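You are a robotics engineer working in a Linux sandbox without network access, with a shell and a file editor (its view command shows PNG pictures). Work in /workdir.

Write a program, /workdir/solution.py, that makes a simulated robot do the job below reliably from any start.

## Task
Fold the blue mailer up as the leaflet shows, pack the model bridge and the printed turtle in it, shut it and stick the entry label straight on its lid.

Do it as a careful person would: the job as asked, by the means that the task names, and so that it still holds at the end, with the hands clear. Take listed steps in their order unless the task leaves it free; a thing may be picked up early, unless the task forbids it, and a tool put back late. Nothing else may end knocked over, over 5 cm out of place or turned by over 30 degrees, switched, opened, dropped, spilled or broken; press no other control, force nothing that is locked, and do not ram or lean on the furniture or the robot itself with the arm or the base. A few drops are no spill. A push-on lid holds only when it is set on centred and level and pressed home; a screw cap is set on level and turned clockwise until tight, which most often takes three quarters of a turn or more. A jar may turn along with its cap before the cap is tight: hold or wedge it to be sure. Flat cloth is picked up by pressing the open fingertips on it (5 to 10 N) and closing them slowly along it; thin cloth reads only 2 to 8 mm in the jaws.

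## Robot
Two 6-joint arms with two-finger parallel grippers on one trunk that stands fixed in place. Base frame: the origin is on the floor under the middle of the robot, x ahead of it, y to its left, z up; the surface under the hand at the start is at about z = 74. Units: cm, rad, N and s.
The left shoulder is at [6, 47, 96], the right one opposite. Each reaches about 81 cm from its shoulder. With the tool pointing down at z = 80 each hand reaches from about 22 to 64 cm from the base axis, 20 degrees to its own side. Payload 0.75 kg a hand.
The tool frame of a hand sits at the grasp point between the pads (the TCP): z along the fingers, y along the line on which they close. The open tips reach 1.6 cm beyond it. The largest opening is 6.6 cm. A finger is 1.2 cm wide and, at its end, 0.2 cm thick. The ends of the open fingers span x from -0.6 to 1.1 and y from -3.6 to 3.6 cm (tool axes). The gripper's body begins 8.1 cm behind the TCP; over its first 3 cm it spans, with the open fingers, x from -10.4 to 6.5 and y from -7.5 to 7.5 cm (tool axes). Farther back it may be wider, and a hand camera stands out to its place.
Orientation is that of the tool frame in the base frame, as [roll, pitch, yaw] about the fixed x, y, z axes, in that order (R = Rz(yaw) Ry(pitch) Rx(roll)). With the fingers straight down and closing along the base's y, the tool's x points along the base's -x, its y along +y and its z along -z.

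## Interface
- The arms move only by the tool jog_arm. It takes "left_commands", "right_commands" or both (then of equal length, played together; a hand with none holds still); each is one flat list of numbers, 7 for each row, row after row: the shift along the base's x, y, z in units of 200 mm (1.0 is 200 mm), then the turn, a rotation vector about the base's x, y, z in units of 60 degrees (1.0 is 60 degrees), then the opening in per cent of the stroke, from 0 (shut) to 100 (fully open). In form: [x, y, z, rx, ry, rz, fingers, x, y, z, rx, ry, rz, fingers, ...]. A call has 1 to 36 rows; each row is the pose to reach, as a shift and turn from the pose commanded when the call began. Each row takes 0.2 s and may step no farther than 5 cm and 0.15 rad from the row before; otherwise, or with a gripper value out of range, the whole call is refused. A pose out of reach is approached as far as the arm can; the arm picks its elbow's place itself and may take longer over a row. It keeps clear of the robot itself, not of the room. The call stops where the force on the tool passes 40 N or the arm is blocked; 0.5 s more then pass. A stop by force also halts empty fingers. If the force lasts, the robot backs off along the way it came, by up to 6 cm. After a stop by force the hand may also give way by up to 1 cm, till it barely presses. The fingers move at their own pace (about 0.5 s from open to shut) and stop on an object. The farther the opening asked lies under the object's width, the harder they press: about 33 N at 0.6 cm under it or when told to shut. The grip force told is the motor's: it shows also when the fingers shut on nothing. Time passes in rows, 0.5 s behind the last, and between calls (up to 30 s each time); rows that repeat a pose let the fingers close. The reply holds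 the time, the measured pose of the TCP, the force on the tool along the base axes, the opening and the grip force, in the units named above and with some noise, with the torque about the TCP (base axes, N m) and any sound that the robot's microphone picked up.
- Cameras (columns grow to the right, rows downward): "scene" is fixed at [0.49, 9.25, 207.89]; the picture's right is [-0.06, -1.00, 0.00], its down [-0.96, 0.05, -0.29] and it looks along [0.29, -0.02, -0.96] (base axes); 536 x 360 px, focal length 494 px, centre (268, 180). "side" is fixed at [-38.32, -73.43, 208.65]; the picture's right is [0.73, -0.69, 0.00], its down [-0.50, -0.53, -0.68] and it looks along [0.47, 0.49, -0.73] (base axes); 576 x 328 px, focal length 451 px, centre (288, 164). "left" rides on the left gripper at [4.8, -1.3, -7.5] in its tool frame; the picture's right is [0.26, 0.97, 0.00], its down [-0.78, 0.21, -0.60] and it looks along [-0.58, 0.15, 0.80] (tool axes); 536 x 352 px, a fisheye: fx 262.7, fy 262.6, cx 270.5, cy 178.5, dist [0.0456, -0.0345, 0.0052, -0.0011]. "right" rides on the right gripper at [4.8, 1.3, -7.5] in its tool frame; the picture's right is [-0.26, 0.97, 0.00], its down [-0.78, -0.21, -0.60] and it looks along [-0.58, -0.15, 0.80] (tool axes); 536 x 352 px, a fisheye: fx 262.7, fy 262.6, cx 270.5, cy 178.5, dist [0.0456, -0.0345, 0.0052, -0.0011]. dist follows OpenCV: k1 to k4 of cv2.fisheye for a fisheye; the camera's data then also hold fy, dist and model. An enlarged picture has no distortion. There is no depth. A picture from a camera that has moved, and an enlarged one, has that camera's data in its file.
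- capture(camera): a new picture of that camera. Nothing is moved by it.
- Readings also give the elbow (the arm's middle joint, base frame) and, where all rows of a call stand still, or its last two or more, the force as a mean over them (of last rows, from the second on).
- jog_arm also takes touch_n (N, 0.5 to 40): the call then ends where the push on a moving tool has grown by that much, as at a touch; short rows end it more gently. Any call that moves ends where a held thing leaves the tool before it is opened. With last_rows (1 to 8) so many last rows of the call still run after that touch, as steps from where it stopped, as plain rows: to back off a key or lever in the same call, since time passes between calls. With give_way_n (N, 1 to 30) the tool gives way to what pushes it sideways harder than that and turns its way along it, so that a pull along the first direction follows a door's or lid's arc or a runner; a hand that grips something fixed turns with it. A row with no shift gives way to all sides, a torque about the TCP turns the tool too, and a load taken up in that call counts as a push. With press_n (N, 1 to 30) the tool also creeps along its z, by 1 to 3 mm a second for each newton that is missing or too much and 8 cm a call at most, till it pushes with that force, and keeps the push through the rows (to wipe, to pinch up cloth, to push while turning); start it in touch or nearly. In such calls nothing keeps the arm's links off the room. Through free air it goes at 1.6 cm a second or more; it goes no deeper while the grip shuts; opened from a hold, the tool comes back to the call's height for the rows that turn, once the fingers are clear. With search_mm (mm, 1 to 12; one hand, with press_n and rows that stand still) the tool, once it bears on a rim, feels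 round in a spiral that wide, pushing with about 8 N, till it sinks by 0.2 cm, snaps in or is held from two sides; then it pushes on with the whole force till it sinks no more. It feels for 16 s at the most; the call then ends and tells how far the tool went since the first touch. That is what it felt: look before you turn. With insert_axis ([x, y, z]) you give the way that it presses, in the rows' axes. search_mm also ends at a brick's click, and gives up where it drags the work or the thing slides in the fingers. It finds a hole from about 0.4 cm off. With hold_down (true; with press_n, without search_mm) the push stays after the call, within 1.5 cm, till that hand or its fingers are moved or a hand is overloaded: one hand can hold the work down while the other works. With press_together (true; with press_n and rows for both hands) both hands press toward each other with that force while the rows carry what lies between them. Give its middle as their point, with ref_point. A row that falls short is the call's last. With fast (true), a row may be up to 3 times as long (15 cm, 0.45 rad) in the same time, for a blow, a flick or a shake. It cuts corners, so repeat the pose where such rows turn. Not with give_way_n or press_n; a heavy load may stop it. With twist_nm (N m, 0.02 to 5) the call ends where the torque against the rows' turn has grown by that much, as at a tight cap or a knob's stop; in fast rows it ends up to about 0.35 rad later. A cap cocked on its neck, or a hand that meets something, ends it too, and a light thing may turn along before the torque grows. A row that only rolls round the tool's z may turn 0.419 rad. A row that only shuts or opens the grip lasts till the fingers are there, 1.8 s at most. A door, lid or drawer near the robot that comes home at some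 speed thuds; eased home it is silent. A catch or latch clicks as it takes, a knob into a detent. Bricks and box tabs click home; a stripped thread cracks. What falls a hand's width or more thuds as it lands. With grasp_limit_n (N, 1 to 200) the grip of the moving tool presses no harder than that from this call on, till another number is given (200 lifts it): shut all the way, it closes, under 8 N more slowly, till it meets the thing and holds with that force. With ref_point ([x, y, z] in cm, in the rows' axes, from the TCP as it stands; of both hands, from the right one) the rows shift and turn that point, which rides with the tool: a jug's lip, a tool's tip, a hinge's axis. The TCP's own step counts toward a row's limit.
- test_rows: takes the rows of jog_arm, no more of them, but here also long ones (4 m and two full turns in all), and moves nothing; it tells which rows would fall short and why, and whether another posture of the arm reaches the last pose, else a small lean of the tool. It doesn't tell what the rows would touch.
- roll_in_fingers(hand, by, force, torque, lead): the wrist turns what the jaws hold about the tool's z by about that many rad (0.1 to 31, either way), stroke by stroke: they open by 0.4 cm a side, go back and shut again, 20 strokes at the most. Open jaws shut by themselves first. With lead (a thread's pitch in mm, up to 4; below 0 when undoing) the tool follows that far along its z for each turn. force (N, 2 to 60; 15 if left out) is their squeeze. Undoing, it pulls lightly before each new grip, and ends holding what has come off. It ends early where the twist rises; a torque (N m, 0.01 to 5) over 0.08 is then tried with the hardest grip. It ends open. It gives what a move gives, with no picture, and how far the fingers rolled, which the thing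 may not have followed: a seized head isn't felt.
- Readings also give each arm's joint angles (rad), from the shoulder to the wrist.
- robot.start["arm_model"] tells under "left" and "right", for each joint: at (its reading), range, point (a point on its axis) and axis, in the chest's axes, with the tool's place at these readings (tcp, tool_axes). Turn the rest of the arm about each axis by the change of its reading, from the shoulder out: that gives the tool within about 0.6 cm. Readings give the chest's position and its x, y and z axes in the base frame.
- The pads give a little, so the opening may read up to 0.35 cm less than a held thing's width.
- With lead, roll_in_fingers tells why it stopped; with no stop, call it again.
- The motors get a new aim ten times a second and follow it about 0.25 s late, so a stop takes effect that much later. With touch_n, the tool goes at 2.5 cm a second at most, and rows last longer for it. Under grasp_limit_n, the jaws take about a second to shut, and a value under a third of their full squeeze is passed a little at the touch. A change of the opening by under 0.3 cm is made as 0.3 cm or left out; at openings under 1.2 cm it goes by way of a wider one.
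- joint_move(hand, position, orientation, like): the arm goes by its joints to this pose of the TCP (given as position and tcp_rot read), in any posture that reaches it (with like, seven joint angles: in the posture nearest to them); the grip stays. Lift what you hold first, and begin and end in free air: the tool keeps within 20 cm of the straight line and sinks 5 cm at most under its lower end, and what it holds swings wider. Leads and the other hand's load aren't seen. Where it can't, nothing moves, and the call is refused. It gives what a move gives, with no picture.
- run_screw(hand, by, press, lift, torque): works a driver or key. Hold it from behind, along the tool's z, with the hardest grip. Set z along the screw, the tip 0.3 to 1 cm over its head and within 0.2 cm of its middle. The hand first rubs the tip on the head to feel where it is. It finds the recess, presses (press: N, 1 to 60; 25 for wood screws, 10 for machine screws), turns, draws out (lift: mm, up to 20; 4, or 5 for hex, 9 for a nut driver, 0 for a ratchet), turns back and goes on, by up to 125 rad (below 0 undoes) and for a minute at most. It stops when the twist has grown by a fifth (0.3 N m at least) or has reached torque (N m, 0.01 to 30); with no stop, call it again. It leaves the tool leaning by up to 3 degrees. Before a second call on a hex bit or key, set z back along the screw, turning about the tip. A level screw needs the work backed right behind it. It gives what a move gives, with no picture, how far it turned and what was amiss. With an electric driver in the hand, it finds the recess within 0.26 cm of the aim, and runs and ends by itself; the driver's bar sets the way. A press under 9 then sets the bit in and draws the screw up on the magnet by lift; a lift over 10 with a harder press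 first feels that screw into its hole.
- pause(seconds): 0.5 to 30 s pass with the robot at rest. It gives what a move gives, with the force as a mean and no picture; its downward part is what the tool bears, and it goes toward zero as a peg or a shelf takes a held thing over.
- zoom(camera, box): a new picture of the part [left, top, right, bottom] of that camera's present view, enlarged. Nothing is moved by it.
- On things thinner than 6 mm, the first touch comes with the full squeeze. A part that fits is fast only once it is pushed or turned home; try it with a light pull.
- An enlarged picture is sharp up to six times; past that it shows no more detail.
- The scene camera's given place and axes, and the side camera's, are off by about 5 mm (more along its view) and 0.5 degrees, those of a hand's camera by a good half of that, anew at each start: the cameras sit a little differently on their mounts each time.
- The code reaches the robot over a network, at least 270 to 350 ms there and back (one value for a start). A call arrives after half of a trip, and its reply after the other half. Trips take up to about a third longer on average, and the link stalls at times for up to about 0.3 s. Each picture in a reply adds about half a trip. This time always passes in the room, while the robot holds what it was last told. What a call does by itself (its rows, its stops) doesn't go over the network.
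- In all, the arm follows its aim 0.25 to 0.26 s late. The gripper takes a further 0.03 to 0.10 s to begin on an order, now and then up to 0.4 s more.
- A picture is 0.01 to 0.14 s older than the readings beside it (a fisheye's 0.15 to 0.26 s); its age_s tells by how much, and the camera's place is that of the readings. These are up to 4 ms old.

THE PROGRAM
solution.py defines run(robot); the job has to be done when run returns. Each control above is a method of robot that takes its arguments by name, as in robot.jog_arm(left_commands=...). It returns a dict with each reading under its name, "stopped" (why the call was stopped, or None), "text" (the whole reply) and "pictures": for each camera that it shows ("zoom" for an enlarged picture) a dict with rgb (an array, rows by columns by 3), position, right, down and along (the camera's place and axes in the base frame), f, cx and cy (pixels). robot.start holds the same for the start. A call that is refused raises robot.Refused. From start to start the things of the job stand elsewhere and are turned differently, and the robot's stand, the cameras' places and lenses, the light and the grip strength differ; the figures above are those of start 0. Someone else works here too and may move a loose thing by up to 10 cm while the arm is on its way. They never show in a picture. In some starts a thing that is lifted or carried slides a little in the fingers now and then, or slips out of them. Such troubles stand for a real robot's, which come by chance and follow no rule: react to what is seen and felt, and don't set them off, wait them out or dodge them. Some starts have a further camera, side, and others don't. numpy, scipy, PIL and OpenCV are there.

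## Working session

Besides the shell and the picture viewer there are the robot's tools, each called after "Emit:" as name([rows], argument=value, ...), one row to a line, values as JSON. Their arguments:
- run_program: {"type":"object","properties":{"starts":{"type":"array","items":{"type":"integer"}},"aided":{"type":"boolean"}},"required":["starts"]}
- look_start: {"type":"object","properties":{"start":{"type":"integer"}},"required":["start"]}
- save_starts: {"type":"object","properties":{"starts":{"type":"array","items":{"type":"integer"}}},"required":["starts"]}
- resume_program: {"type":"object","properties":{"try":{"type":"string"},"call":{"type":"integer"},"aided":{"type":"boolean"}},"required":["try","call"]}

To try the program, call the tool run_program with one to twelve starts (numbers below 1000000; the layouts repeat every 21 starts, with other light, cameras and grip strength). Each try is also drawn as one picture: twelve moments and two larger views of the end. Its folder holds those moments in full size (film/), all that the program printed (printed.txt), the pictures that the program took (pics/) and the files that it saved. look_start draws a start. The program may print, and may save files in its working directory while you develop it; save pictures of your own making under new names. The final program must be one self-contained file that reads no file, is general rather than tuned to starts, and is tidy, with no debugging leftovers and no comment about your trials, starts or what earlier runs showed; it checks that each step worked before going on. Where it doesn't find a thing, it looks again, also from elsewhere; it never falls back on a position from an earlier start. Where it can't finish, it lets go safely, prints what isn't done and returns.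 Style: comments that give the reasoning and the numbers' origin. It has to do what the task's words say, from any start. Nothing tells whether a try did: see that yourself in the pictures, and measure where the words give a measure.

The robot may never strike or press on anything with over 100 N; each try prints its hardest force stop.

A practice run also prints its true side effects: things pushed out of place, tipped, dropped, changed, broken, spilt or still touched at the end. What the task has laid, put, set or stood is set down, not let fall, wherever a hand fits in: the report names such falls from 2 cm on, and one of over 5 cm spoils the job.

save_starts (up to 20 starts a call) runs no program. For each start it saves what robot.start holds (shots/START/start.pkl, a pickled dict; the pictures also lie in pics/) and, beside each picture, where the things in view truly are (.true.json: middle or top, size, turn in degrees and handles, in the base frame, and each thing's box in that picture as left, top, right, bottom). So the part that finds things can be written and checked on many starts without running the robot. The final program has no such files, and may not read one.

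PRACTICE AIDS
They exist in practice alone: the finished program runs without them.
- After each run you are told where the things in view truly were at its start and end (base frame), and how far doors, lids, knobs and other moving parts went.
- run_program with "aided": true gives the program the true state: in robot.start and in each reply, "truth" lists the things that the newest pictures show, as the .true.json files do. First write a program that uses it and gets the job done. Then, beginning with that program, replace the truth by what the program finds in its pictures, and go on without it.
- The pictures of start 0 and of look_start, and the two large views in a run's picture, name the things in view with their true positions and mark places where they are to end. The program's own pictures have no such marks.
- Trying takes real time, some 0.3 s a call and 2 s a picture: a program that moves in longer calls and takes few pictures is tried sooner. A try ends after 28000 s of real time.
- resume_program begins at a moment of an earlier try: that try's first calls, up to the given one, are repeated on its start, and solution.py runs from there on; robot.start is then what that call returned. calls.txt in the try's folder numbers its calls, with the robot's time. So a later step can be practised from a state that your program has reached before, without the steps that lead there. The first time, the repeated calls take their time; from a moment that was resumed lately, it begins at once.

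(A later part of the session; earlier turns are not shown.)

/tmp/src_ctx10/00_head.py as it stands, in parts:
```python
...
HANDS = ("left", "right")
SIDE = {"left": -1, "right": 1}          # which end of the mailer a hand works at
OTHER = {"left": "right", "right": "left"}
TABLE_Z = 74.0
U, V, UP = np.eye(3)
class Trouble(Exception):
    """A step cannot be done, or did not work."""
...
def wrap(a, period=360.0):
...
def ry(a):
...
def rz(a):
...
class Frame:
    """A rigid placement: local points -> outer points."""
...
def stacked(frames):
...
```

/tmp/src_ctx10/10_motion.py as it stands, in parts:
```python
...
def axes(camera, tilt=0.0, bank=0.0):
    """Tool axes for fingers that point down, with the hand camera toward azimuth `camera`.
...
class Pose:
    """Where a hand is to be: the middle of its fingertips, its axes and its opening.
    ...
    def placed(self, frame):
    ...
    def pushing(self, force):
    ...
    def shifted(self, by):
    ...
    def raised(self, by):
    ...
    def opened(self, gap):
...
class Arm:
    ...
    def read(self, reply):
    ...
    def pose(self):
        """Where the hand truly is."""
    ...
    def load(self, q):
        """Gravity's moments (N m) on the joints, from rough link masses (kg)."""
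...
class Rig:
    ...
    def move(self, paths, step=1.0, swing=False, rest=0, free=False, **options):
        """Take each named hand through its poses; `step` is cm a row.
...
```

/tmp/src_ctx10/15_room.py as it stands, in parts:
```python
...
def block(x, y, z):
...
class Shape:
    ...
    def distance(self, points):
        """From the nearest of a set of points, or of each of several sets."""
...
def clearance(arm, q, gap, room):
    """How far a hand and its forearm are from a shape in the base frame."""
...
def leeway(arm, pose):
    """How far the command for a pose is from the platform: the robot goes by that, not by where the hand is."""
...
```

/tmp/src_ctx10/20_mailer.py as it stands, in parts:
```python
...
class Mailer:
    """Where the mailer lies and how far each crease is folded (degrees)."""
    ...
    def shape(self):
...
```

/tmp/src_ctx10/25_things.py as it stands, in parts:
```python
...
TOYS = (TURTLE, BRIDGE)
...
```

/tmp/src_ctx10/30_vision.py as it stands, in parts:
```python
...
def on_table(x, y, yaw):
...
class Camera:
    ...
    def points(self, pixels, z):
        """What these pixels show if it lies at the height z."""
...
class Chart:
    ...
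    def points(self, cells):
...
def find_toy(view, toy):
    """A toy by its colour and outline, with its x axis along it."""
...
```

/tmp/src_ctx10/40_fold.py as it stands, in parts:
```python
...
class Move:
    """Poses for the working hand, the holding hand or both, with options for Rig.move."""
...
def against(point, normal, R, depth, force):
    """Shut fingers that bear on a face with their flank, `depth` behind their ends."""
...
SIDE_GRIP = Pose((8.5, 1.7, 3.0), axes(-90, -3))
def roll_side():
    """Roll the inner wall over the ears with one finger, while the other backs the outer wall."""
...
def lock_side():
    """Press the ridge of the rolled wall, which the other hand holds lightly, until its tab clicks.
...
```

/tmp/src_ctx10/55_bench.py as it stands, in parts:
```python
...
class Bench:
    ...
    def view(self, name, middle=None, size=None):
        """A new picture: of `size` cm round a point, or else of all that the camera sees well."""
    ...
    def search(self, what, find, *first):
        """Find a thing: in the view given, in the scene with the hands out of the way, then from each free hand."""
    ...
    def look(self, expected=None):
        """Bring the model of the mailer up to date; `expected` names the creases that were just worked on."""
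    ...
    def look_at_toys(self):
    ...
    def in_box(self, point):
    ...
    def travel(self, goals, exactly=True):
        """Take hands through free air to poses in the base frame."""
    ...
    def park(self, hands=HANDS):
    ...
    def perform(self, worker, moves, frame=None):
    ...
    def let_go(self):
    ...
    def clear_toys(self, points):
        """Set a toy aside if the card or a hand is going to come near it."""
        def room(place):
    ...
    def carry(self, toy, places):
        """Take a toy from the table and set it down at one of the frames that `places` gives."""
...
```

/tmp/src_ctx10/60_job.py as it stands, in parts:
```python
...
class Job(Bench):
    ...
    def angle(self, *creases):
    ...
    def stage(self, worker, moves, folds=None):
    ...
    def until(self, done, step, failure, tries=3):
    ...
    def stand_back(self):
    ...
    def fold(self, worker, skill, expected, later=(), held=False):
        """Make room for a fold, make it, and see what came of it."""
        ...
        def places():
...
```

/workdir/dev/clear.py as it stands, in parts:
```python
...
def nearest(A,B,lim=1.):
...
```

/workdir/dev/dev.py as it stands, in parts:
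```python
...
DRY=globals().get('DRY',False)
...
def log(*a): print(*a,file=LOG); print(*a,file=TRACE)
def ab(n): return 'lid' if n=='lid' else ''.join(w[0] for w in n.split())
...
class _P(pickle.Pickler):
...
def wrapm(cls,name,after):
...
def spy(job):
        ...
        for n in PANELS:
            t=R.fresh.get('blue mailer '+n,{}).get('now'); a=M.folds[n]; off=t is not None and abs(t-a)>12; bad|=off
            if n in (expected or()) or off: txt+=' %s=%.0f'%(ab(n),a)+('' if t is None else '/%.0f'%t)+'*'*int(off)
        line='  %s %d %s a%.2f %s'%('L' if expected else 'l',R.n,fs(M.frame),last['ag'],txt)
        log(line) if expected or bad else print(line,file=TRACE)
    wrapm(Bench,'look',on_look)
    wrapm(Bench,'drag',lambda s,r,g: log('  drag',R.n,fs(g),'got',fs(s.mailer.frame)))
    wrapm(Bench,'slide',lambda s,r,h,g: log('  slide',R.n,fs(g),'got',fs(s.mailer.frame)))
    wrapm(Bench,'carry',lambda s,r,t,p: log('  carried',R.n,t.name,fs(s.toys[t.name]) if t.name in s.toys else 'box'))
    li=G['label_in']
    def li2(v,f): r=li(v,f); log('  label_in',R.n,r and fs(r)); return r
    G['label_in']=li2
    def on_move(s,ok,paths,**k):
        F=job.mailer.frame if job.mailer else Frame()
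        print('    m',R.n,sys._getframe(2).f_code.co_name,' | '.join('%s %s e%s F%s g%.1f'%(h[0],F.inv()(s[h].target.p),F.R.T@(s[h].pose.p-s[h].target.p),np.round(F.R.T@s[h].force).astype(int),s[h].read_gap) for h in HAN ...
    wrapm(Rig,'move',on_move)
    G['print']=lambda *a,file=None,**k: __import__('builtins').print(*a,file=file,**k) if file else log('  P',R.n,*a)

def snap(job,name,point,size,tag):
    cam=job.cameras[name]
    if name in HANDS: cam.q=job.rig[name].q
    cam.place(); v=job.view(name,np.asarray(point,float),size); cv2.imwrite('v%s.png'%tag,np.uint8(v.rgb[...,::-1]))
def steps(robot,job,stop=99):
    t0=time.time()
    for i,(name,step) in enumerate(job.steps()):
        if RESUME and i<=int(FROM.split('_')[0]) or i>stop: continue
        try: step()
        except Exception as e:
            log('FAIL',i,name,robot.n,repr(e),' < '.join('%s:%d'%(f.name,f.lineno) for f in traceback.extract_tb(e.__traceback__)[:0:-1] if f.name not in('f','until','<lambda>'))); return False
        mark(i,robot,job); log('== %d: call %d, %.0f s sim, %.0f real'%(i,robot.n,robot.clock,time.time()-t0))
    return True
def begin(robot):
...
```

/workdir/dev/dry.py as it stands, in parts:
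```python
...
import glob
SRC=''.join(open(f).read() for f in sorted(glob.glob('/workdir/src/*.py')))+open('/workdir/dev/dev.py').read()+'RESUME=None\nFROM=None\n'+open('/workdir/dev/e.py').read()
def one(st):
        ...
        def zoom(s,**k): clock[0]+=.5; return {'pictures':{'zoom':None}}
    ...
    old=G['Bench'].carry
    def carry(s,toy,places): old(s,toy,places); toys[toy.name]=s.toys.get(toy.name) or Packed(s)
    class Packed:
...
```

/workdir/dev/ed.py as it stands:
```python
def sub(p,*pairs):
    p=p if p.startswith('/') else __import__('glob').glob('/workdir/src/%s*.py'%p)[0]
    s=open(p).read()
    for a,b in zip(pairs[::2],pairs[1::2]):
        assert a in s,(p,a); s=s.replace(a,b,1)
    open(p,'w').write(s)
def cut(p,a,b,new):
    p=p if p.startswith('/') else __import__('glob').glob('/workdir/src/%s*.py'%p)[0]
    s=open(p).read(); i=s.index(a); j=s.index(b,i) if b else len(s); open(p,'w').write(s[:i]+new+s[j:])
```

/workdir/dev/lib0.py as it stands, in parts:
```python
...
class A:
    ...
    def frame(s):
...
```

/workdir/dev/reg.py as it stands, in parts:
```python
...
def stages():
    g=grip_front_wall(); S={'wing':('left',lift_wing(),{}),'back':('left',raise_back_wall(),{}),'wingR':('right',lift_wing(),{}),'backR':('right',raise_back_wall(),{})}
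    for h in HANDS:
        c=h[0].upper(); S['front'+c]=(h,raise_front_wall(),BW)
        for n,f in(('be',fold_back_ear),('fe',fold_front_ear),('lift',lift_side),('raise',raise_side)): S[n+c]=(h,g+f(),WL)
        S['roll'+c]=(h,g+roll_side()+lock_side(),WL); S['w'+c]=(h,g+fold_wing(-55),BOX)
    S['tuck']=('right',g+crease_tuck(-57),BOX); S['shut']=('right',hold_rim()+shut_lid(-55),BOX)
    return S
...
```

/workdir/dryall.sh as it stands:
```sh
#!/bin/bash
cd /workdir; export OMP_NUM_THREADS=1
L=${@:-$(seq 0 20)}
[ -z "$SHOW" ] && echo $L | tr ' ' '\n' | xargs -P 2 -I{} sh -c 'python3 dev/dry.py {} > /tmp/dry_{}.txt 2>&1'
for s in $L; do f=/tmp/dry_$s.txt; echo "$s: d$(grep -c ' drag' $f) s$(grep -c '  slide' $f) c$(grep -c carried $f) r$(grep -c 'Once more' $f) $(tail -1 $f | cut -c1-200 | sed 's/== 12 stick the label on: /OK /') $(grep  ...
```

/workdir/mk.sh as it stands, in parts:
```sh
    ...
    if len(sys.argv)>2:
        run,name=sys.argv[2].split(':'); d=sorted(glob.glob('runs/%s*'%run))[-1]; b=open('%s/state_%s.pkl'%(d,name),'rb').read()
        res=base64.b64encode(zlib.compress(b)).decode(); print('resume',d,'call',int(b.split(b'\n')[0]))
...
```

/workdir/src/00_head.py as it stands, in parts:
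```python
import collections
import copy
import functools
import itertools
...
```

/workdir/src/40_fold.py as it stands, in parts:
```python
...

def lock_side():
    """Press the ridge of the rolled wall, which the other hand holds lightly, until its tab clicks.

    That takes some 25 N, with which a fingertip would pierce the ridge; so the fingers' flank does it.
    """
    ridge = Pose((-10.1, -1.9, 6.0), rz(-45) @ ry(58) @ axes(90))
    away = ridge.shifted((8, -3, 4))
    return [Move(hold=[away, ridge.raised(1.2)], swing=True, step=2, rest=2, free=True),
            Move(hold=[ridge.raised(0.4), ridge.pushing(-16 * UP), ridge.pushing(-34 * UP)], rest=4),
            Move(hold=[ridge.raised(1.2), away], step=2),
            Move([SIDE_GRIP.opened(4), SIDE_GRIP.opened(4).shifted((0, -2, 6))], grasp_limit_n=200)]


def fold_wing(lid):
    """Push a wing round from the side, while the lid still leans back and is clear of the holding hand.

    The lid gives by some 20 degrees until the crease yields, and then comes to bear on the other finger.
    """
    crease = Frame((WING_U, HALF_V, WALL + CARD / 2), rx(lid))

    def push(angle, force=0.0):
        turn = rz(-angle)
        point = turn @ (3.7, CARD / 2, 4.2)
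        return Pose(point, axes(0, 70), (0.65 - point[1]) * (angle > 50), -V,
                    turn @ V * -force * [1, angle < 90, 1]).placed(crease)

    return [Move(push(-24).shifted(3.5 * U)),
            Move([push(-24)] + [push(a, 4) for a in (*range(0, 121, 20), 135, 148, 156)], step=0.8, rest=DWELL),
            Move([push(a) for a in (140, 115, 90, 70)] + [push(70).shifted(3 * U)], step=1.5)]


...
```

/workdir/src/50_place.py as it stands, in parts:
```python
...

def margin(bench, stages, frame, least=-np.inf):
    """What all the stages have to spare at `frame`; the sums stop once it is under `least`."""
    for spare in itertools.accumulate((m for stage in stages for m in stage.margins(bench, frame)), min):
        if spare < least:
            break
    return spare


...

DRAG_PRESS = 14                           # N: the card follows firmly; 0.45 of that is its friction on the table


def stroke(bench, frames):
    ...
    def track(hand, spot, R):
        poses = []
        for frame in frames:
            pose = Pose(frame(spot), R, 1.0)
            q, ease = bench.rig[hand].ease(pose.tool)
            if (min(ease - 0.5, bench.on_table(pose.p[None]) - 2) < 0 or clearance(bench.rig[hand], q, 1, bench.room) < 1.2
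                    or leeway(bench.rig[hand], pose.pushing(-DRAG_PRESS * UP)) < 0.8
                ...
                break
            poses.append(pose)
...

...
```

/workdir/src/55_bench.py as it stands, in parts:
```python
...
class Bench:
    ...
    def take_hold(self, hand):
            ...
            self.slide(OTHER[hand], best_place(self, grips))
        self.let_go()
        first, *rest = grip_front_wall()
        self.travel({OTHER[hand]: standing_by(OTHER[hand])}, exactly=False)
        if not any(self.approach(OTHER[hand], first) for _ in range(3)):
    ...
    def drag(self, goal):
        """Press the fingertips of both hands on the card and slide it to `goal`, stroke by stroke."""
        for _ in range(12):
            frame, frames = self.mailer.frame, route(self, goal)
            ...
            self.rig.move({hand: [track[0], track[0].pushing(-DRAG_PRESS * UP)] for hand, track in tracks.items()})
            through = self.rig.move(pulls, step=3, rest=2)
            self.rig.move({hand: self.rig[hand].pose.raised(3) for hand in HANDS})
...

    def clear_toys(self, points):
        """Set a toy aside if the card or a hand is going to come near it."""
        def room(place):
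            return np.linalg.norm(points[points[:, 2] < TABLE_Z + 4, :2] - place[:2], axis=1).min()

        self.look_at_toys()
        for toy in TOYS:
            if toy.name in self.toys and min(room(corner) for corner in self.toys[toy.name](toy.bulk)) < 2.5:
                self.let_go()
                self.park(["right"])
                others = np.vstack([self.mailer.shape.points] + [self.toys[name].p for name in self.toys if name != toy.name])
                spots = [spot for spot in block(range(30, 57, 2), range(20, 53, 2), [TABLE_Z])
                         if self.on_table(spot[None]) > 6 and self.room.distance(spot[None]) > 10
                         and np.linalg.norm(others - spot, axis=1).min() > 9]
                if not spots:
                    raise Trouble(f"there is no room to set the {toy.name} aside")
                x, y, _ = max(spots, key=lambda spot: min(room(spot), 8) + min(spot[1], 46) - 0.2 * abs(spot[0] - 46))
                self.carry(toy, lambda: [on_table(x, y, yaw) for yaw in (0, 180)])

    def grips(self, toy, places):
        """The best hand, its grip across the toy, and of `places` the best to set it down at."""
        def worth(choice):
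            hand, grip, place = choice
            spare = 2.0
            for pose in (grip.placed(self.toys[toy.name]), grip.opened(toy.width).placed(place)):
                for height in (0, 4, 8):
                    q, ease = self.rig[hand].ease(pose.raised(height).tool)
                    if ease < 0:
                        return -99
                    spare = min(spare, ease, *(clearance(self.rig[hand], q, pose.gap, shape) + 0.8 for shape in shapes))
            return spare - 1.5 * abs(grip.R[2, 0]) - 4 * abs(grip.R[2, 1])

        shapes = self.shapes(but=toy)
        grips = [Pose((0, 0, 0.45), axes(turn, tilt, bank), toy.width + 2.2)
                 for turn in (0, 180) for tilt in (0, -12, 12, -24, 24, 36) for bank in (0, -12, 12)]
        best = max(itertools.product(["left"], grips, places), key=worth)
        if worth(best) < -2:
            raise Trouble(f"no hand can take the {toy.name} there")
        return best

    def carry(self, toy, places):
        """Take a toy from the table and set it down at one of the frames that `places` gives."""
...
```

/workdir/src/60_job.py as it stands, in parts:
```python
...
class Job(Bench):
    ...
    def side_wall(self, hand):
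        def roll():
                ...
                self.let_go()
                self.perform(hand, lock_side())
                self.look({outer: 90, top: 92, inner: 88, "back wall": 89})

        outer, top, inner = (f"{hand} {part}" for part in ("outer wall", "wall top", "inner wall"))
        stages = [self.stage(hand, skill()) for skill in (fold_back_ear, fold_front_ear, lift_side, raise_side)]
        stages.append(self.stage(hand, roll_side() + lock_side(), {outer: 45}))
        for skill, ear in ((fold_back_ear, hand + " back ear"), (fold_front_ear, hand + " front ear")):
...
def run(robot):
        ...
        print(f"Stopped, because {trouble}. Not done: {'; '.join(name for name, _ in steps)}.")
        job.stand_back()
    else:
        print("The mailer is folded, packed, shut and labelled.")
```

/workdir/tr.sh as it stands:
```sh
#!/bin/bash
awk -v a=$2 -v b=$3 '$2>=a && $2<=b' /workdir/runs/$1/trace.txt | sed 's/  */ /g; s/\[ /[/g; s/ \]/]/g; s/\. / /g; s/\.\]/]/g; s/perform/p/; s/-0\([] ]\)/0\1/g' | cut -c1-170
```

```bash
cd /workdir; cat > /tmp/e.py <<'E'
exec(open('/workdir/dev/ed.py').read())
cut('40','def lock_side','def fold_wing','''def lock_side():
    """Press the ridge of the rolled wall, which the other hand holds lightly, until its tab clicks.

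    That takes some 25 N, with which a fingertip would pierce the ridge. So a finger's edge does it,
    lying nearly level: a steeper one would come to rest on the outer wall.
    """
    ridge = Pose((-9.4, -1.9, 6.3), rz(-45) @ ry(61) @ axes(-105))
    away = ridge.shifted((8, -3, 4))
    return [Move(hold=[away, ridge.raised(1)], swing=True, step=2, rest=2, free=True),
            Move(hold=[ridge.raised(0.3), ridge.pushing(-16 * UP), ridge.pushing(-34 * UP)], rest=4),
            Move(hold=[ridge.raised(1), away], step=2),
            Move([SIDE_GRIP.opened(4), SIDE_GRIP.opened(4).shifted((0, -2, 6))], grasp_limit_n=200)]


def press_ridge():
    """Press home a rolled wall whose tab has only begun to enter its slot, with the edges of both fingers."""
    ridge = against(np.array([8.2, -1, 6.1]), UP, axes(0, 67), 1.2, 38)
    return [Move(ridge.raised(2)), Move([ridge.raised(0.3), ridge], step=0.5, rest=4), Move(ridge.raised(3))]


''')
sub('50','''DRAG_PRESS = 14                           # N: the card follows firmly; 0.45 of that is its friction on the table
''','''DRAG_PRESS = 19                           # N; 0.45 of that is the card's friction on the table
STROKE = 16                               # cm at most, for the fingers creep over the card by a tenth of their way
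''','for frame in frames:\n            pose = Pose(frame(spot)','for frame in frames[:STROKE]:\n            pose = Pose(frame(spot)')
sub('55','for _ in range(12):','for _ in range(16):','through = self.rig.move(pulls, step=3, rest=2)','through = self.rig.move(pulls, step=0.6, rest=2)')
cut('55','    def clear_toys','    def carry','''    def clear_toys(self, points):
        """Set a toy aside if the card or a hand is going to come near it."""
        self.look_at_toys()
        for toy in TOYS:
            if toy.name in self.toys and nearest(points, self.toys[toy.name](toy.bulk)) < 2.5:
                self.set_aside(toy, points)

    def set_aside(self, toy, points):
        """Take a toy to the far left, clear of `points` and where it is easy to pick up again."""
        self.let_go()
        self.park(["right"])
        others = np.vstack([self.mailer.shape.points] + [self.toys[name].p for name in self.toys if name != toy.name])
        spots = [spot for spot in block(range(30, 57, 2), range(20, 53, 2), [TABLE_Z])[:, None]
                 if self.on_table(spot) > 6 and self.room.distance(spot) > 10 and nearest(others, spot) > 9]
        if not spots:
            raise Trouble(f"there is no room to set the {toy.name} aside")
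        (x, y, _), = max(spots, key=lambda spot: min(nearest(points, spot), 8) + min(spot[0, 1], 46) - 0.2 * abs(spot[0, 0] - 46))
        self.carry(toy, lambda: [on_table(x, y, yaw) for yaw in (0, 180)], skews=(0, -20, 20, -35, 35))

    def grip_for(self, toy, places, skews=(0,)):
        """The left hand's best grip across a toy and the best of `places` to set it down at, if there are any.

        A skewed grip reaches more, but leaves the toy turned in the fingers.
        """
        def spare(pose):
            poses = [pose.raised(height) for height in (0, 4, 8)]
            angles, ease = arm.ease(stacked([pose.tool for pose in poses]))
            if ease.min() < 0:
                return -9
            return min(1.5, ease.min(), *(leeway(arm, pose) - 0.4 for pose in poses),
                       *(clearance(arm, q, pose.gap, shape) + 0.8 for q in angles for shape in shapes))

        arm, shapes, choices = self.rig["left"], self.shapes(but=toy), []
        for turn, skew, tilt, bank in itertools.product((0, 180), skews, (0, -12, 12, -24, 24, 36), (0, -10, 10)):
            grip = Pose((0, 0, 0.45), axes(turn + skew, tilt, bank), toy.width + 2.2)
            taking = spare(grip.placed(self.toys[toy.name]))
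            for place in places if taking > 0 else ():
                least = min(taking, spare(grip.opened(toy.width).placed(place)))
                choices += [(least - 0.025 * abs(tilt) - 0.07 * abs(bank) - 0.02 * abs(skew), grip, place)] * int(least > 0)
        return max(choices, key=lambda choice: choice[0])[1:] if choices else None

''')
cut('55','    def carry',None,'''    def carry(self, toy, places, skews=(0,)):
        """Take a toy from the table and set it down at one of the frames that `places` gives."""
        hand, arm = "left", self.rig["left"]
        for _ in range(4):
            self.toys[toy.name] = self.search(toy.name, lambda view: find_toy(view, toy), self.view("scene"))
            choices = places()
            grip, place = self.grip_for(toy, choices, skews) or (None, None)
            if not grip:
                raise Trouble(f"the hand cannot get at the {toy.name}")
            self.travel({hand: grip.placed(self.toys[toy.name]).raised(3)})
            lying = find_toy(self.view(hand), toy) or find_toy(self.view("scene"), toy)
            if not lying or np.linalg.norm(lying.p - self.toys[toy.name].p) > 1.5:
                self.park([hand])
                continue
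            take = grip.placed(Frame(lying.p, rz(wrap(lying.yaw - self.toys[toy.name].yaw, 180)) @ self.toys[toy.name].R))
            self.rig.move({hand: [take.raised(2), take]}, rest=1)
            self.rig.move({hand: take.opened(0)}, rest=4, grasp_limit_n=20)
            arm.laden = True
            del self.toys[toy.name]
            try:
                if not self.rig.move({hand: take.opened(0).raised(2)}) or arm.read_gap < toy.width - 1.5:
                    raise Trouble(f"the {toy.name} is not in the fingers")
                height = 7.5 if self.in_box(place.p) else 2.5
                self.travel({hand: grip.placed(place).opened(0).raised(height)})
                put = grip.placed(places()[choices.index(place)]).opened(0)
                self.rig.move({hand: [put.raised(height), put]}, rest=2)
            except Trouble as trouble:
                if arm.read_gap > 1:
                    raise
                print(f"Once more: {trouble}.")
                arm.laden = False
                self.park([hand])
                continue
            arm.laden = False
            self.rig.move({hand: put.opened(arm.read_gap + 0.8)}, rest=2)
            self.rig.move({hand: put.opened(arm.gap).raised(height + 0.5)}, grasp_limit_n=200)
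            if not self.in_box(place.p):
                self.toys[toy.name] = place
            return
        raise Trouble(f"the {toy.name} could not be carried")
''')
sub('50','def margin(bench','''def nearest(points, others):
    """How near to the others, seen from above, those of `points` come that are low enough to touch a toy."""
    return np.linalg.norm(points[points[:, 2] < TABLE_Z + 4, None, :2] - others[:, :2], axis=2).min(initial=99)


def margin(bench''')
sub('60','''        self.let_go()
        self.until(packed, lambda: self.carry(toy, places), f"the {toy.name} is not in the box")
''','''        def put_in():
            self.toys[toy.name] = self.search(toy.name, lambda view: find_toy(view, toy))
            if not self.grip_for(toy, places()):
                self.set_aside(toy, self.mailer.shape.points)
                self.park()
            self.carry(toy, places)

        self.let_go()
        self.until(packed, put_in, f"the {toy.name} is not in the box")
''','''                self.perform(hand, lock_side())
                self.look({outer: 90, top: 92, inner: 88, "back wall": 89})
''','''                self.perform(hand, lock_side())
                self.look({outer: 90, top: 92, inner: 88, "back wall": 89})
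                for _ in range(2):
                    if self.rig.clicks == clicks and self.angle(outer) > 75:
                        self.fold(hand, press_ridge, {})
''','''self.stage(hand, roll_side() + lock_side(), {outer: 45})''','''self.stage(hand, roll_side() + lock_side() + press_ridge(), {outer: 45})''')
E
python3 /tmp/e.py; sed -i 's/g+roll_side()+lock_side()/g+roll_side()+lock_side()+press_ridge()/' dev/reg.py; export OMP_NUM_THREADS=1; python3 dev/reg.py rollL & python3 dev/reg.py rollR; wait
```

```text
   rollL 1 (37 8 -90) 1.9 Hcmd1.1@8.2 Hj11.9@8.1 Hplat1.9@7.0
   rollR 1 (37 8 -90) 1.6 Wj11.6@5.9 Hcmd1.8@8.2 Hplat1.9@7.0 Wlabel2.1@12.1
   rollR 3 (42 6 -110) 1.4 Wj51.4@12.1 Wlabel1.5@4.0 Wj11.7@5.9 Wsing1.8@4.0 Hj32.0@8.1
   rollL 5 (36 9 -90) 0.5 Hcmd0.7@8.2 Hplat0.9@7.0 Hj11.5@8.1 Wj52.0@12.1
   rollL 7 (40 8 -85) 1.9 Hj11.9@8.1 Hsing1.9@7.1
   rollR 5 (36 8 -95) 0.8 Wfeed0.8@12.1 Wlabel0.9@12.1 Hcmd1.2@8.2 Hplat1.5@7.0 Hj31.9@7.0 Wj12.1@5.9
   rollL 15 (37 6 -90) 1.9 Hcmd1.2@8.2 Hplat1.9@7.0
   rollR 6 (37 6 -90) 1.9 Hcmd1.7@8.2 Hplat1.9@7.0 Wj12.1@5.9
   rollR 7 (42 2 -80) 1.1 Wfeed0.9@12.1 Wj11.5@6.0
   rollR 11 (37 3 -90) 1.9 Hcmd1.5@8.2 Hplat1.9@7.0 Wlabel2.0@12.1
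   rollR 14 (36 9 -95) 1.5 Wfeed1.2@4.0 Hcmd1.4@8.2 Hj31.5@7.0 Hplat1.5@7.0 Wj11.5@5.9 Wlabel1.7@4.0
   rollR 15 (37 6 -95) 1.8 Hcmd1.7@8.2 Hj32.0@7.0
   rollR 18 (37 4 -90) 1.8 Hcmd1.5@8.2 Wlabel1.7@4.0 Hplat1.9@7.0
```

```bash
cd /workdir; cat > /tmp/e.py <<'E'
exec(open('/workdir/dev/ed.py').read())
sub('60','roll_side() + lock_side() + press_ridge(), {outer','roll_side() + lock_side(), {outer','self.fold(hand, press_ridge, {})','self.fold(hand, press_ridge, {}, held=True)',
'''        job.stand_back()
    else:''','''        with contextlib.suppress(Trouble, robot.Refused):
            job.stand_back()
    else:''')
sub('00','import copy\n','import contextlib\nimport copy\n')
E
python3 /tmp/e.py; ./mk.sh dev/e.py 077_start13:2; (./dryall.sh > /tmp/dryall.txt 2>&1 &) ; echo ok
```

```text
resume runs/077_start13 call 134
ok
```

Emit:
resume_program(try="077_start13", call=134, aided=true)

```text
start 13: the program ran to its end; ended at 335 s after 12 calls; force stops 0; side effects: none; picture: runs/079_start13/film.png
truly, at the start (base frame, cm): blue mailer middle [29.8, -9.0, 74.1], turned -75.0 degrees; model bridge middle [44.5, 15.3, 74.9], turned 132.0 degrees; blue mailer inside top [30.2, -8.9, 74.3], turned -75.0 degrees; printed turtle middle [46.8, 26.4, 74.8], turned -13.0 degrees; entry label middle [47.8, -35.9, 81.5], turned -108.0 degrees; blue mailer right wall top middle [33.7, -23.4, 74.1], turned to -0.0 degrees (shut 90.0, open 0.0); blue mailer right outer wall middle [32.8, -20.3, 74.1], turned to -0.0 degrees (shut 90.0, open 0.0); blue mailer right inner wall middle [34.4, -26.4, 74.1], turned to -0.0 degrees (shut 90.0, open 0.0); blue mailer left inner wall middle [25.2, 8.3, 74.1], turned to -0.0 degrees (shut 90.0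, open 0.0); blue mailer left wall top middle [26.0, 5.4, 74.1], turned to -0.0 degrees (shut 90.0, open 0.0); blue mailer right back ear middle [39.6, -17.3, 74.1], turned to 0.0 degrees (shut 90.0, open 0.0); blue mailer left outer wall middle [26.8, 2.3, 74.1], turned to -0.0 degrees (shut 90.0, open 0.0); blue mailer left back ear middle [34.2, 3.0, 74.1], turned to 0.0 degrees (shut 90.0, open 0.0); blue mailer right front ear middle [25.4, -21.1, 74.1], turned to -0.0 degrees (shut 90.0, open 0.0); blue mailer left front ear middle [20.0, -0.8, 74.1], turned to -0.0 degrees (shut 90.0, open 0.0); blue mailer right lid wing middle [46.7, -14.7, 74.1], turned to 0.0 degrees (shut 90.0, open 0.0)
truly, at the end (base frame, cm): blue mailer middle [40.7, -2.5, 74.2], turned -86.0 degrees; model bridge middle [46.2, 46.0, 74.9], turned -179.0 degrees; blue mailer inside top [41.1, -2.5, 74.3], turned -86.0 degrees; printed turtle middle [38.7, 51.9, 74.8], turned -1.0 degrees; entry label middle [47.8, -35.9, 81.5], turned -108.0 degrees; label feeder middle [52.4, -37.4, 77.7], turned -108.0 degrees; blue mailer left inner wall middle [39.4, 15.4, 74.2], turned to 0.0 degrees (shut 90.0, open 0.0); blue mailer left wall top middle [39.6, 12.3, 74.2], turned to 0.1 degrees (shut 90.0, open 0.0); blue mailer right inner wall middle [42.0, -20.5, 74.2], turned to 0.1 degrees (shut 90.0, open 0.0); blue mailer right wall top middle [41.8, -17.4, 74.2], turned to 0.2 degrees (shut 90.0, open 0.0); blue mailer right front ear middle [36.3, -13.3, 76.8], turned to -13.0 degrees (shut 90.0, open 0.0); blue mailer left outer wall middle [39.8, 9.1, 74.2], turned to 0.0 degrees (shut 90.0, open 0.0); blue mailer left front ear middle [34.7, 7.5, 76.8], turned to -13.0 degrees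 (shut 90.0, open 0.0); blue mailer right outer wall middle [41.5, -14.2, 74.1], turned to -0.0 degrees (shut 90.0, open 0.0); blue mailer left back ear middle [46.2, 7.8, 76.7], turned to -43.9 degrees (shut 90.0, open 0.0)
truly, parts that move: blue mailer right wall top turns from 90 (shut) to 0 (open) degrees: -0 at the start, -0.1 to 0.2 on the way, 0.2 at the end; blue mailer right outer wall turns from 90 (shut) to 0 (open) degrees: -0 at the start, -0 to 5 on the way, -0 at the end; blue mailer right inner wall turns from 90 (shut) to 0 (open) degrees: -0 at the start, -0 to 0.1 on the way, 0.1 at the end; blue mailer left inner wall turns from 90 (shut) to 0 (open) degrees: -0 at the start, -0 to 0.1 on the way, 0 at the end; blue mailer left wall top turns from 90 (shut) to 0 (open) degrees: -0 at the start, -0.1 to 0.1 on the way, 0.1 at the end; blue mailer right back ear turns from 90 (shut) to 0 (open) degrees: 0 at the start, -76 to 0.1 on the way, -43.1 at the end; blue mailer left outer wall turns from 90 (shut) to 0 (open) degrees: -0 at the start, -0 to 4.5 on the way, 0 at the end; blue mailer left back ear turns from 90 (shut) to 0 (open) degrees: 0 at the start, -77.3 to 0 on the way, -43.9 at the end
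```

```bash
cd /workdir; cut -c1-250 runs/079_start13/log.txt; grep -n "slide\|Once" runs/077_start*/log.txt | grep -v start5 | cut -c1-150
```

```text
FAIL 3 fold and lock the right side wall 146 TypeError("spy.<locals>.<lambda>() got an unexpected keyword argument 'skews'") set_aside:1749 < clear_toys:1737 < bring:1690 < fold:1845 < side_wall:1899
runs/077_start1/log.txt:16:  slide 278 (33.0 -3.0 -90) got (32.9 -3.0 -91)
runs/077_start1/log.txt:18:  slide 296 (37.0 -9.0 -90) got (35.5 -9.9 -96)
runs/077_start1/log.txt:19:  slide 303 (37.0 -9.0 -90) got (36.8 -9.0 -90)
runs/077_start1/log.txt:21:  slide 320 (36.0 7.5 -90) got (35.9 7.6 -90)
runs/077_start1/log.txt:25:  slide 358 (42.0 7.5 -130) got (42.2 7.2 -130)
runs/077_start13/log.txt:11:  slide 161 (41.0 3.0 -95) got (40.8 3.1 -96)
runs/077_start2/log.txt:13:  slide 188 (40.0 3.0 -90) got (39.9 3.0 -91)
runs/077_start7/log.txt:11:  slide 163 (35.0 10.5 -90) got (34.8 10.6 -90)
runs/077_start7/log.txt:15:  slide 203 (34.0 13.5 -90) got (33.1 12.6 -95)
runs/077_start7/log.txt:17:  slide 221 (34.0 15.0 -95) got (33.9 15.0 -95)
runs/077_start7/log.txt:20:  slide 258 (42.0 6.0 -130) got (42.3 6.4 -130)
runs/077_start9/log.txt:18:  slide 235 (40.0 1.5 -90) got (39.9 1.7 -91)
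```

```bash
cd /workdir; sed -i "s/lambda s,r,t,p: log('  carried'/lambda s,r,t,p,**k: log('  carried'/" dev/dev.py; sed -i 's/def carry(s,toy,places): old(s,toy,places)/def carry(s,toy,places,**k): old(s,toy,places,**k)/' dev/dry.py; pkill -f dry; sed -n 1,14p runs/077_start13/log.txt | cut -c1-150; cat runs/079_start13/trace.txt | cut -c1-150 | head; ls runs/079_start13/pics | tail -12
```

```text
== 0: call 42, 81 s sim, 64 real
  L 56 (29.8 -9.3 -75) a0.97 e(0.1 0.2 0) llw=15/17
  carried 70 bridge (46.0 46.0 180)
  drag 88 (34.0 -9.0 -80) got (33.0 -9.1 -79)
  L 110 (33.6 -8.8 -76) a0.98 e(-0.0 0.1 1) fw=13/15 bw=92/91 lid=-52/-52 lbe=-47/-44 llw=18/18 rbe=-46/-43
== 1: call 110, 245 s sim, 251 real
  drag 121 (42.0 -1.5 -90) got (40.2 -2.8 -85)
  L 134 (40.4 -3.0 -85) a0.98 e(0.2 -0.1 1) fw=88/88 lfe=-10/-13 rfe=-12/-13
== 2: call 134, 302 s sim, 318 real
  carried 146 turtle (38.0 52.0 0)
  slide 161 (41.0 3.0 -95) got (40.8 3.1 -96)
  L 172 (40.7 3.1 -96) a0.98 e(0.2 0.0 1) rbe=94/94
  L 182 (41.3 3.8 -95) a0.99 e(0.0 0.0 1) rfe=95/88
  L 194 (40.7 3.5 -96) a0.98 e(-0.2 -0.0 -0) riw=18/15
    m 136 travel r [ 45.7 -17.3  22. ] e[ 0.1 -0.2 -0.1] F[2 5 0] g0.0
    m 138 travel l [-28.8   8.    3.5] e[-0.2  0.   0. ] F[-4 -6  1] g6.4
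    m 140 carry l [-28.9   8.    0.4] e[-0.  0.  0.] F[1 0 3] g6.4
    m 141 carry l [-28.9   8.    0.5] e[-0.   0.1  0. ] F[0 0 4] g3.4
    m 142 carry l [-28.9   8.    2.4] e[ 0.1  0.2 -0. ] F[ 0  0 -5] g3.4
    m 143 travel l [-55.    2.3   3. ] e[0.3 0.2 0. ] F[-1  1  3] g3.4
    m 144 carry l [-55.    2.3   0.5] e[ 0.1 -0.1  0. ] F[0 2 3] g3.4
    m 145 carry l [-55.    2.3   0.5] e[ 0.1 -0.1  0. ] F[ 1 -1  2] g4.2
    m 146 carry l [-55.    2.3   3.4] e[-0.1 -0.1 -0.1] F[ 0 -1 -4] g4.2
FAIL 3 fold and lock the right side wall 146 TypeError("spy.<locals>.<lambda>() got an unexpected keyword argument 'skews'") set_aside:1749 < clear_to
165_zoom.json
165_zoom.png
166_zoom.json
166_zoom.png
168_zoom.json
168_zoom.png
171_zoom.json
171_zoom.png
```

```bash
cd /workdir; ./mk.sh dev/e.py 077_start13:2; (./dryall.sh > /tmp/dryall.txt 2>&1 &) ; echo ok
```

```text
resume runs/077_start13 call 134
ok
```

Emit:
resume_program(try="077_start13", call=134, aided=true)

```text
start 13: the program ran to its end; ended at 800 s after 226 calls; force stops 1, the hardest at 42 N; side effects: none; picture: runs/080_start13/film.png
truly, at the start (base frame, cm): blue mailer middle [29.8, -9.0, 74.1], turned -75.0 degrees; model bridge middle [44.5, 15.3, 74.9], turned 132.0 degrees; blue mailer inside top [30.2, -8.9, 74.3], turned -75.0 degrees; printed turtle middle [46.8, 26.4, 74.8], turned -13.0 degrees; entry label middle [47.8, -35.9, 81.5], turned -108.0 degrees; blue mailer right wall top middle [33.7, -23.4, 74.1], turned to -0.0 degrees (shut 90.0, open 0.0); blue mailer right outer wall middle [32.8, -20.3, 74.1], turned to -0.0 degrees (shut 90.0, open 0.0); blue mailer right inner wall middle [34.4, -26.4, 74.1], turned to -0.0 degrees (shut 90.0, open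 0.0); blue mailer left inner wall middle [25.2, 8.3, 74.1], turned to -0.0 degrees (shut 90.0, open 0.0); blue mailer left wall top middle [26.0, 5.4, 74.1], turned to -0.0 degrees (shut 90.0, open 0.0); blue mailer right back ear middle [39.6, -17.3, 74.1], turned to 0.0 degrees (shut 90.0, open 0.0); blue mailer left outer wall middle [26.8, 2.3, 74.1], turned to -0.0 degrees (shut 90.0, open 0.0); blue mailer left back ear middle [34.2, 3.0, 74.1], turned to 0.0 degrees (shut 90.0, open 0.0); blue mailer right front ear middle [25.4, -21.1, 74.1], turned to -0.0 degrees (shut 90.0, open 0.0); blue mailer left front ear middle [20.0, -0.8, 74.1], turned to -0.0 degrees (shut 90.0, open 0.0); blue mailer right lid wing middle [46.7, -14.7, 74.1], turned to 0.0 degrees (shut 90.0, open 0.0)
truly, at the end (base frame, cm): blue mailer middle [40.5, -0.3, 74.1], turned -81.0 degrees; model bridge middle [46.2, 46.0, 74.9], turned -179.0 degrees; blue mailer inside top [40.9, -0.2, 74.3], turned -81.0 degrees; printed turtle middle [38.8, 51.9, 74.8], turned 1.0 degrees; entry label middle [47.8, -35.9, 81.5], turned -108.0 degrees; label feeder middle [52.4, -37.4, 77.7], turned -108.0 degrees; blue mailer left inner wall middle [38.2, 13.4, 79.1], turned to 66.8 degrees (shut 90.0, open 0.0); blue mailer left wall top middle [38.1, 14.0, 76.3], turned to 22.6 degrees (shut 90.0, open 0.0)
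truly, parts that move: blue mailer right wall top turns from 90 (shut) to 0 (open) degrees: -0 at the start, -0 to 94.2 on the way, 94.1 at the end; blue mailer right outer wall turns from 90 (shut) to 0 (open) degrees: -0 at the start, -0 to 90.4 on the way, 89.5 at the end; blue mailer right inner wall turns from 90 (shut) to 0 (open) degrees: -0 at the start, -0 to 110.2 on the way, 85.1 at the end; blue mailer left inner wall turns from 90 (shut) to 0 (open) degrees: -0 at the start, -0 to 125.4 on the way, 66.8 at the end; blue mailer left wall top turns from 90 (shut) to 0 (open) degrees: -0 at the start, -1.7 to 98.8 on the way, 22.6 at the end; blue mailer right back ear turns from 90 (shut) to 0 (open) degrees: 0 at the start, -43.1 to 155.3 on the way, 89.4 at the end; blue mailer left outer wall turns from 90 (shut) to 0 (open) degrees: -0 at the start, -0.2 to 90.4 on the way, 19.3 at the end; blue mailer left back ear turns from 90 (shut) to 0 (open) degrees: 0 at the start, -43.9 to 161.4 on the way, 85.2 at the end
```

```bash
cd /workdir; cut -c1-200 runs/080_start13/log.txt; cat /tmp/dryall.txt
```

```text
  carried 146 turtle (38.0 52.0 0)
  slide 161 (38.0 3.0 -90) got (38.0 3.1 -91)
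  L 172 (38.0 2.9 -91) a0.97 e(0.2 -0.1 1) rbe=91/91
  L 182 (38.2 3.1 -90) a0.99 e(0.0 0.1 0) rfe=92/85
  L 194 (38.0 3.1 -90) a0.99 e(-0.1 -0.1 -0) riw=16/14
  L 204 (38.1 3.1 -90) a0.98 e(-0.0 -0.0 -0) row=43
  !! 216 heard: click
  L 221 (38.2 3.2 -90) a0.99 e(0.1 -0.0 -0) bw=88/89 row=90/90 rwt=88/84 riw=89/96
== 3: call 221, 492 s sim, 273 real
  L 243 (38.1 3.5 -89) a0.99 e(-0.2 0.1 1) lbe=95/95
  L 253 (38.1 3.4 -89) a0.97 e(-0.1 0.1 1) lfe=87/87
  L 265 (38.1 3.5 -90) a0.98 e(-0.2 0.1 1) liw=21/16
  L 275 (38.1 3.5 -90) a0.98 e(-0.2 0.2 0) low=42 llw=2/18*
  l 280 (38.1 3.6 -90) a0.97 e(-0.2 0.2 1) llw=2/18*
  L 291 (37.8 3.0 -84) a0.98 e(-0.1 0.0 1) bw=89/90 low=53/51 lwt=45/57* liw=48/37 llw=2/18*
  l 306 (37.8 3.4 -83) a0.97 e(-0.2 0.1 1) llw=2/18*
  !! 308 stopped in row 16 (left hand): FORCE at 42 N 
  L 319 (39.3 -0.5 -84) a0.95 e(-0.5 -0.3 -1) bw=85/89 low=14/12 lwt=95/16* liw=92/67* llw=2/18*
  l 332 (39.7 -0.6 -82) a0.96 e(-0.1 0.2 0) lwt=35/16* liw=103/67*
  L 337 (39.7 -0.6 -82) a0.97 e(-0.1 0.2 0) low=19 lwt=42/22* liw=129/67* llw=2/18*
  l 342 (39.7 -0.6 -82) a0.95 e(-0.1 0.2 0) liw=102/67*
  L 347 (39.7 -0.7 -82) a0.97 e(-0.1 0.2 0) low=18 lwt=44/23* liw=122/67* llw=2/18*
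  l 352 (39.7 -0.6 -82) a0.95 e(-0.1 0.2 0) lfe=105/86* lwt=40/23* liw=92/67*
  L 357 (39.7 -0.6 -82) a0.97 e(-0.1 0.2 0) low=17 lwt=54/23* liw=111/67* llw=2/18*
  P 357 Once more: the left side wall does not stay up.
  l 360 (40.3 -0.4 -81) a0.98 e(-0.1 0.0 0) lwt=56/23* liw=99/67*
FAIL 4 fold and lock the left side wall 360 Trouble('the left side wall does not lock') side_wall:1902
0: d2 s5 c4 r0 == 12: call 476, 1005 s sim, 39 real 
1: d3 s4 c3 r0 == 12: call 475, 999 s sim, 41 real 
2: d2 s5 c4 r0 == 12: call 461, 980 s sim, 40 real 
3: d3 s9 c3 r0 == 12: call 509, 1033 s sim, 60 real 
4: d3 s4 c3 r0 == 12: call 499, 1037 s sim, 52 real 
5: d3 s9 c5 r0 == 12: call 559, 1191 s sim, 80 real 
6: d2 s4 c4 r0 == 12: call 472, 1013 s sim, 44 real 
7: d3 s9 c4 r0 == 12: call 520, 1082 s sim, 55 real 
8: d2 s4 c3 r0 == 12: call 447, 956 s sim, 34 real 
9: d3 s6 c4 r0 == 12: call 478, 1008 s sim, 43 real 
10: d2 s6 c4 r0 == 12: call 484, 1025 s sim, 40 real 
11: d3 s6 c4 r0 == 12: call 523, 1089 s sim, 52 real 
12: d3 s4 c3 r0 == 12: call 461, 971 s sim, 39 real 
13: d2 s4 c4 r0 == 12: call 459, 966 s sim, 31 real 
14: d3 s8 c2 r0 == 12: call 495, 1025 s sim, 45 real 
15: d2 s5 c4 r0 == 12: call 478, 1001 s sim, 39 real 
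16: d2 s5 c4 r0 == 12: call 459, 964 s sim, 38 real 
17: d3 s4 c4 r0 == 12: call 479, 1021 s sim, 34 real 
18: d3 s5 c4 r0 == 12: call 482, 1034 s sim, 39 real 
19: d3 s5 c4 r0 == 12: call 484, 1014 s sim, 38 real 
20: d2 s4 c4 r0 == 12: call 478, 1008 s sim, 34 real 
```

```bash
cd /workdir; ./tr.sh 080_start13 209 219; echo; ./tr.sh 080_start13 280 290; ls runs/080_start13/ runs/080_start13/film
```

```text
 l 209 (38.1 3.1 -90) a0.98 e(-0.0 -0.0 -0)
 m 210 p l [-2.7 -4.8 3.4] e[0.1 0 0.4] F[-1 -2 21] g0.2 | r [9.6 0 9] e[-0.1 -0.4 -0.1] F[7 -5 0] g5.0
 m 211 p l [-2.7 -4.8 3.4] e[0 0 0.3] F[0 -2 23] g0.2 | r [8.4 1.7 2.2] e[-0.3 0.3 0.6] F[7 -5 5] g1.5
 m 212 p l [-2.7 -4.8 3.4] e[0 0 0.3] F[-4 -3 25] g0.2 | r [8.5 1.7 3] e[-0.2 0 0.3] F[1 -1 -6] g1.3
 m 213 p l [-2.7 -4.8 8.4] e[-0.1 0 -0.1] F[0 -1 -5] g4.0
 m 215 p l [9.4 -1.9 7.3] e[0 0.1 -0.1] F[-7 -2 3] g0.0
 !! 216 heard: click
 m 216 p l [9.4 -1.9 6.3] e[0.1 0.2 0.1] F[1 2 25] g0.0
 m 217 p l [1.4 -4.9 10.3] e[0.2 0 0.1] F[6 2 -5] g0.0
 m 218 p r [8.5 -0.3 9] e[-0.1 0 0.2] F[-10 7 -2] g4.0

 l 280 (38.1 3.6 -90) a0.97 e(-0.2 0.2 1) llw=2/18*
 m 281 p l [-9.6 0 9] e[0 -0.4 -0.1] F[-4 -5 1] g5.0 | r [2.7 -4.5 3.4] e[-0.2 -0.2 0.1] F[2 -3 21] g0.2
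 m 282 p l [-8.4 1.7 2.2] e[0.6 0 0.7] F[-6 -7 10] g1.9 | r [2.7 -4.5 3.4] e[-0.1 -0.1 0.1] F[1 -2 21] g0.2
 m 283 p l [-8.5 1.7 3] e[0.4 -0.1 0.1] F[4 1 -6] g1.9 | r [2.7 -4.5 3.4] e[-0.2 -0.2 0.1] F[5 -4 23] g0.2
 m 284 p r [2.7 -4.5 8.4] e[0 0.1 0.1] F[-2 1 -4] g4.0
 m 285 p r [-9.4 -1.9 7.3] e[0.1 0.1 -0.1] F[7 -3 2] g0.0
 m 286 p r [-9.4 -1.9 6.3] e[0 0 -0.2] F[-6 2 24] g0.0
 m 287 p r [-1.4 -4.9 10.3] e[-0.2 0.1 0.1] F[-5 3 -4] g0.0
 m 288 p l [-8.5 -0.3 9] e[0 0 0] F[8 6 -3] g4.0
runs/080_start13/:
calls.txt
film
film.png
log.txt
looks.pkl
pics
printed.txt
solution.py
state_3.pkl
trace.txt

runs/080_start13/film:
00_303s.png
01_342s.png
02_361s.png
03_404s.png
04_450s.png
05_481s.png
06_537s.png
07_565s.png
08_635s.png
09_706s.png
10_749s.png
11_800s.png
```

```bash
cd /workdir; cat > /tmp/e.py <<'E'
exec(open('/workdir/dev/ed.py').read())
sub('/workdir/dev/dev.py',"    wrapm(Rig,'move',on_move)","""    wrapm(Rig,'move',on_move)
    def keep(*a,**k):
        if DRY: return
        import io
        j=copy.copy(job); j.mailer=job.mailer and Mailer(job.mailer.frame,job.mailer.folds); f=io.BytesIO(); f.write(b'%d\\n'%R.n); _P(f).dump(j)
        with open('states.pkl','ab') as g: pickle.dump((R.n,getattr(job,'step',0),zlib.compress(f.getvalue())),g)
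    wrapm(Rig,'move',keep); wrapm(Bench,'look',keep)""","        try: step()\n","        job.step=i\n        try: step()\n")
sub('/workdir/mk.sh',"; b=open('%s/state_%s.pkl'%(d,name),'rb').read()","""
        if name[0]=='@':
            import pickle; f=open(d+'/states.pkl','rb')
            while 1:
                n,i,b=pickle.load(f)
                if n>=int(name[1:]): b=zlib.decompress(b); name='%d_'%(i-1); break
        else: b=open('%s/state_%s.pkl'%(d,name),'rb').read()""")
E
python3 /tmp/e.py; cat >> dev/dev.py <<'E'
def truth(job,tag,side='left',pic=True):
    R=job.robot; R.fresh.clear(); p=job.mailer.frame((SIDE[side]*8,0,3))
    snap(job,'scene',p,14,tag)
    log('  T',R.n,tag,' '.join('%s=%.0f'%(ab(n[12:]),t['now']) for n,t in R.fresh.items() if 'now' in t and OTHER[side] not in n and ab(n[12:]) not in('llw','rlw','lid','tf')),'tilt',R.fresh.get('blue mailer',{}).get('tilt'))
E
python3 - <<'E'
import pickle
f=open('/workdir/runs/080_start13/looks.pkl','rb')
while 1:
    l=pickle.load(f)
    if l['views'][-1][1]==280: print(l['fit'][0]); break
E
cat > dev/x.py <<'E'
def run(robot):
    S=robot.start; robot,job=begin(robot); robot.n=283; rig=job.rig; rig.take(S)
    job.mailer=Mailer(on_table(38.1,3.6,-90),job.mailer.folds); F=job.mailer.frame
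    truth(job,'a')
    for h in HANDS: snap(job,h,F((-8,0,2.5)),14,h)
    cam=robot.zoom(camera='scene',box=[0,0,536,360])
E
./mk.sh dev/x.py 080_start13:3
```

```text
(np.float64(38.14008204832365), np.float64(3.574664691303051), np.float64(-89.51675374644911))
resume runs/080_start13 call 221
```

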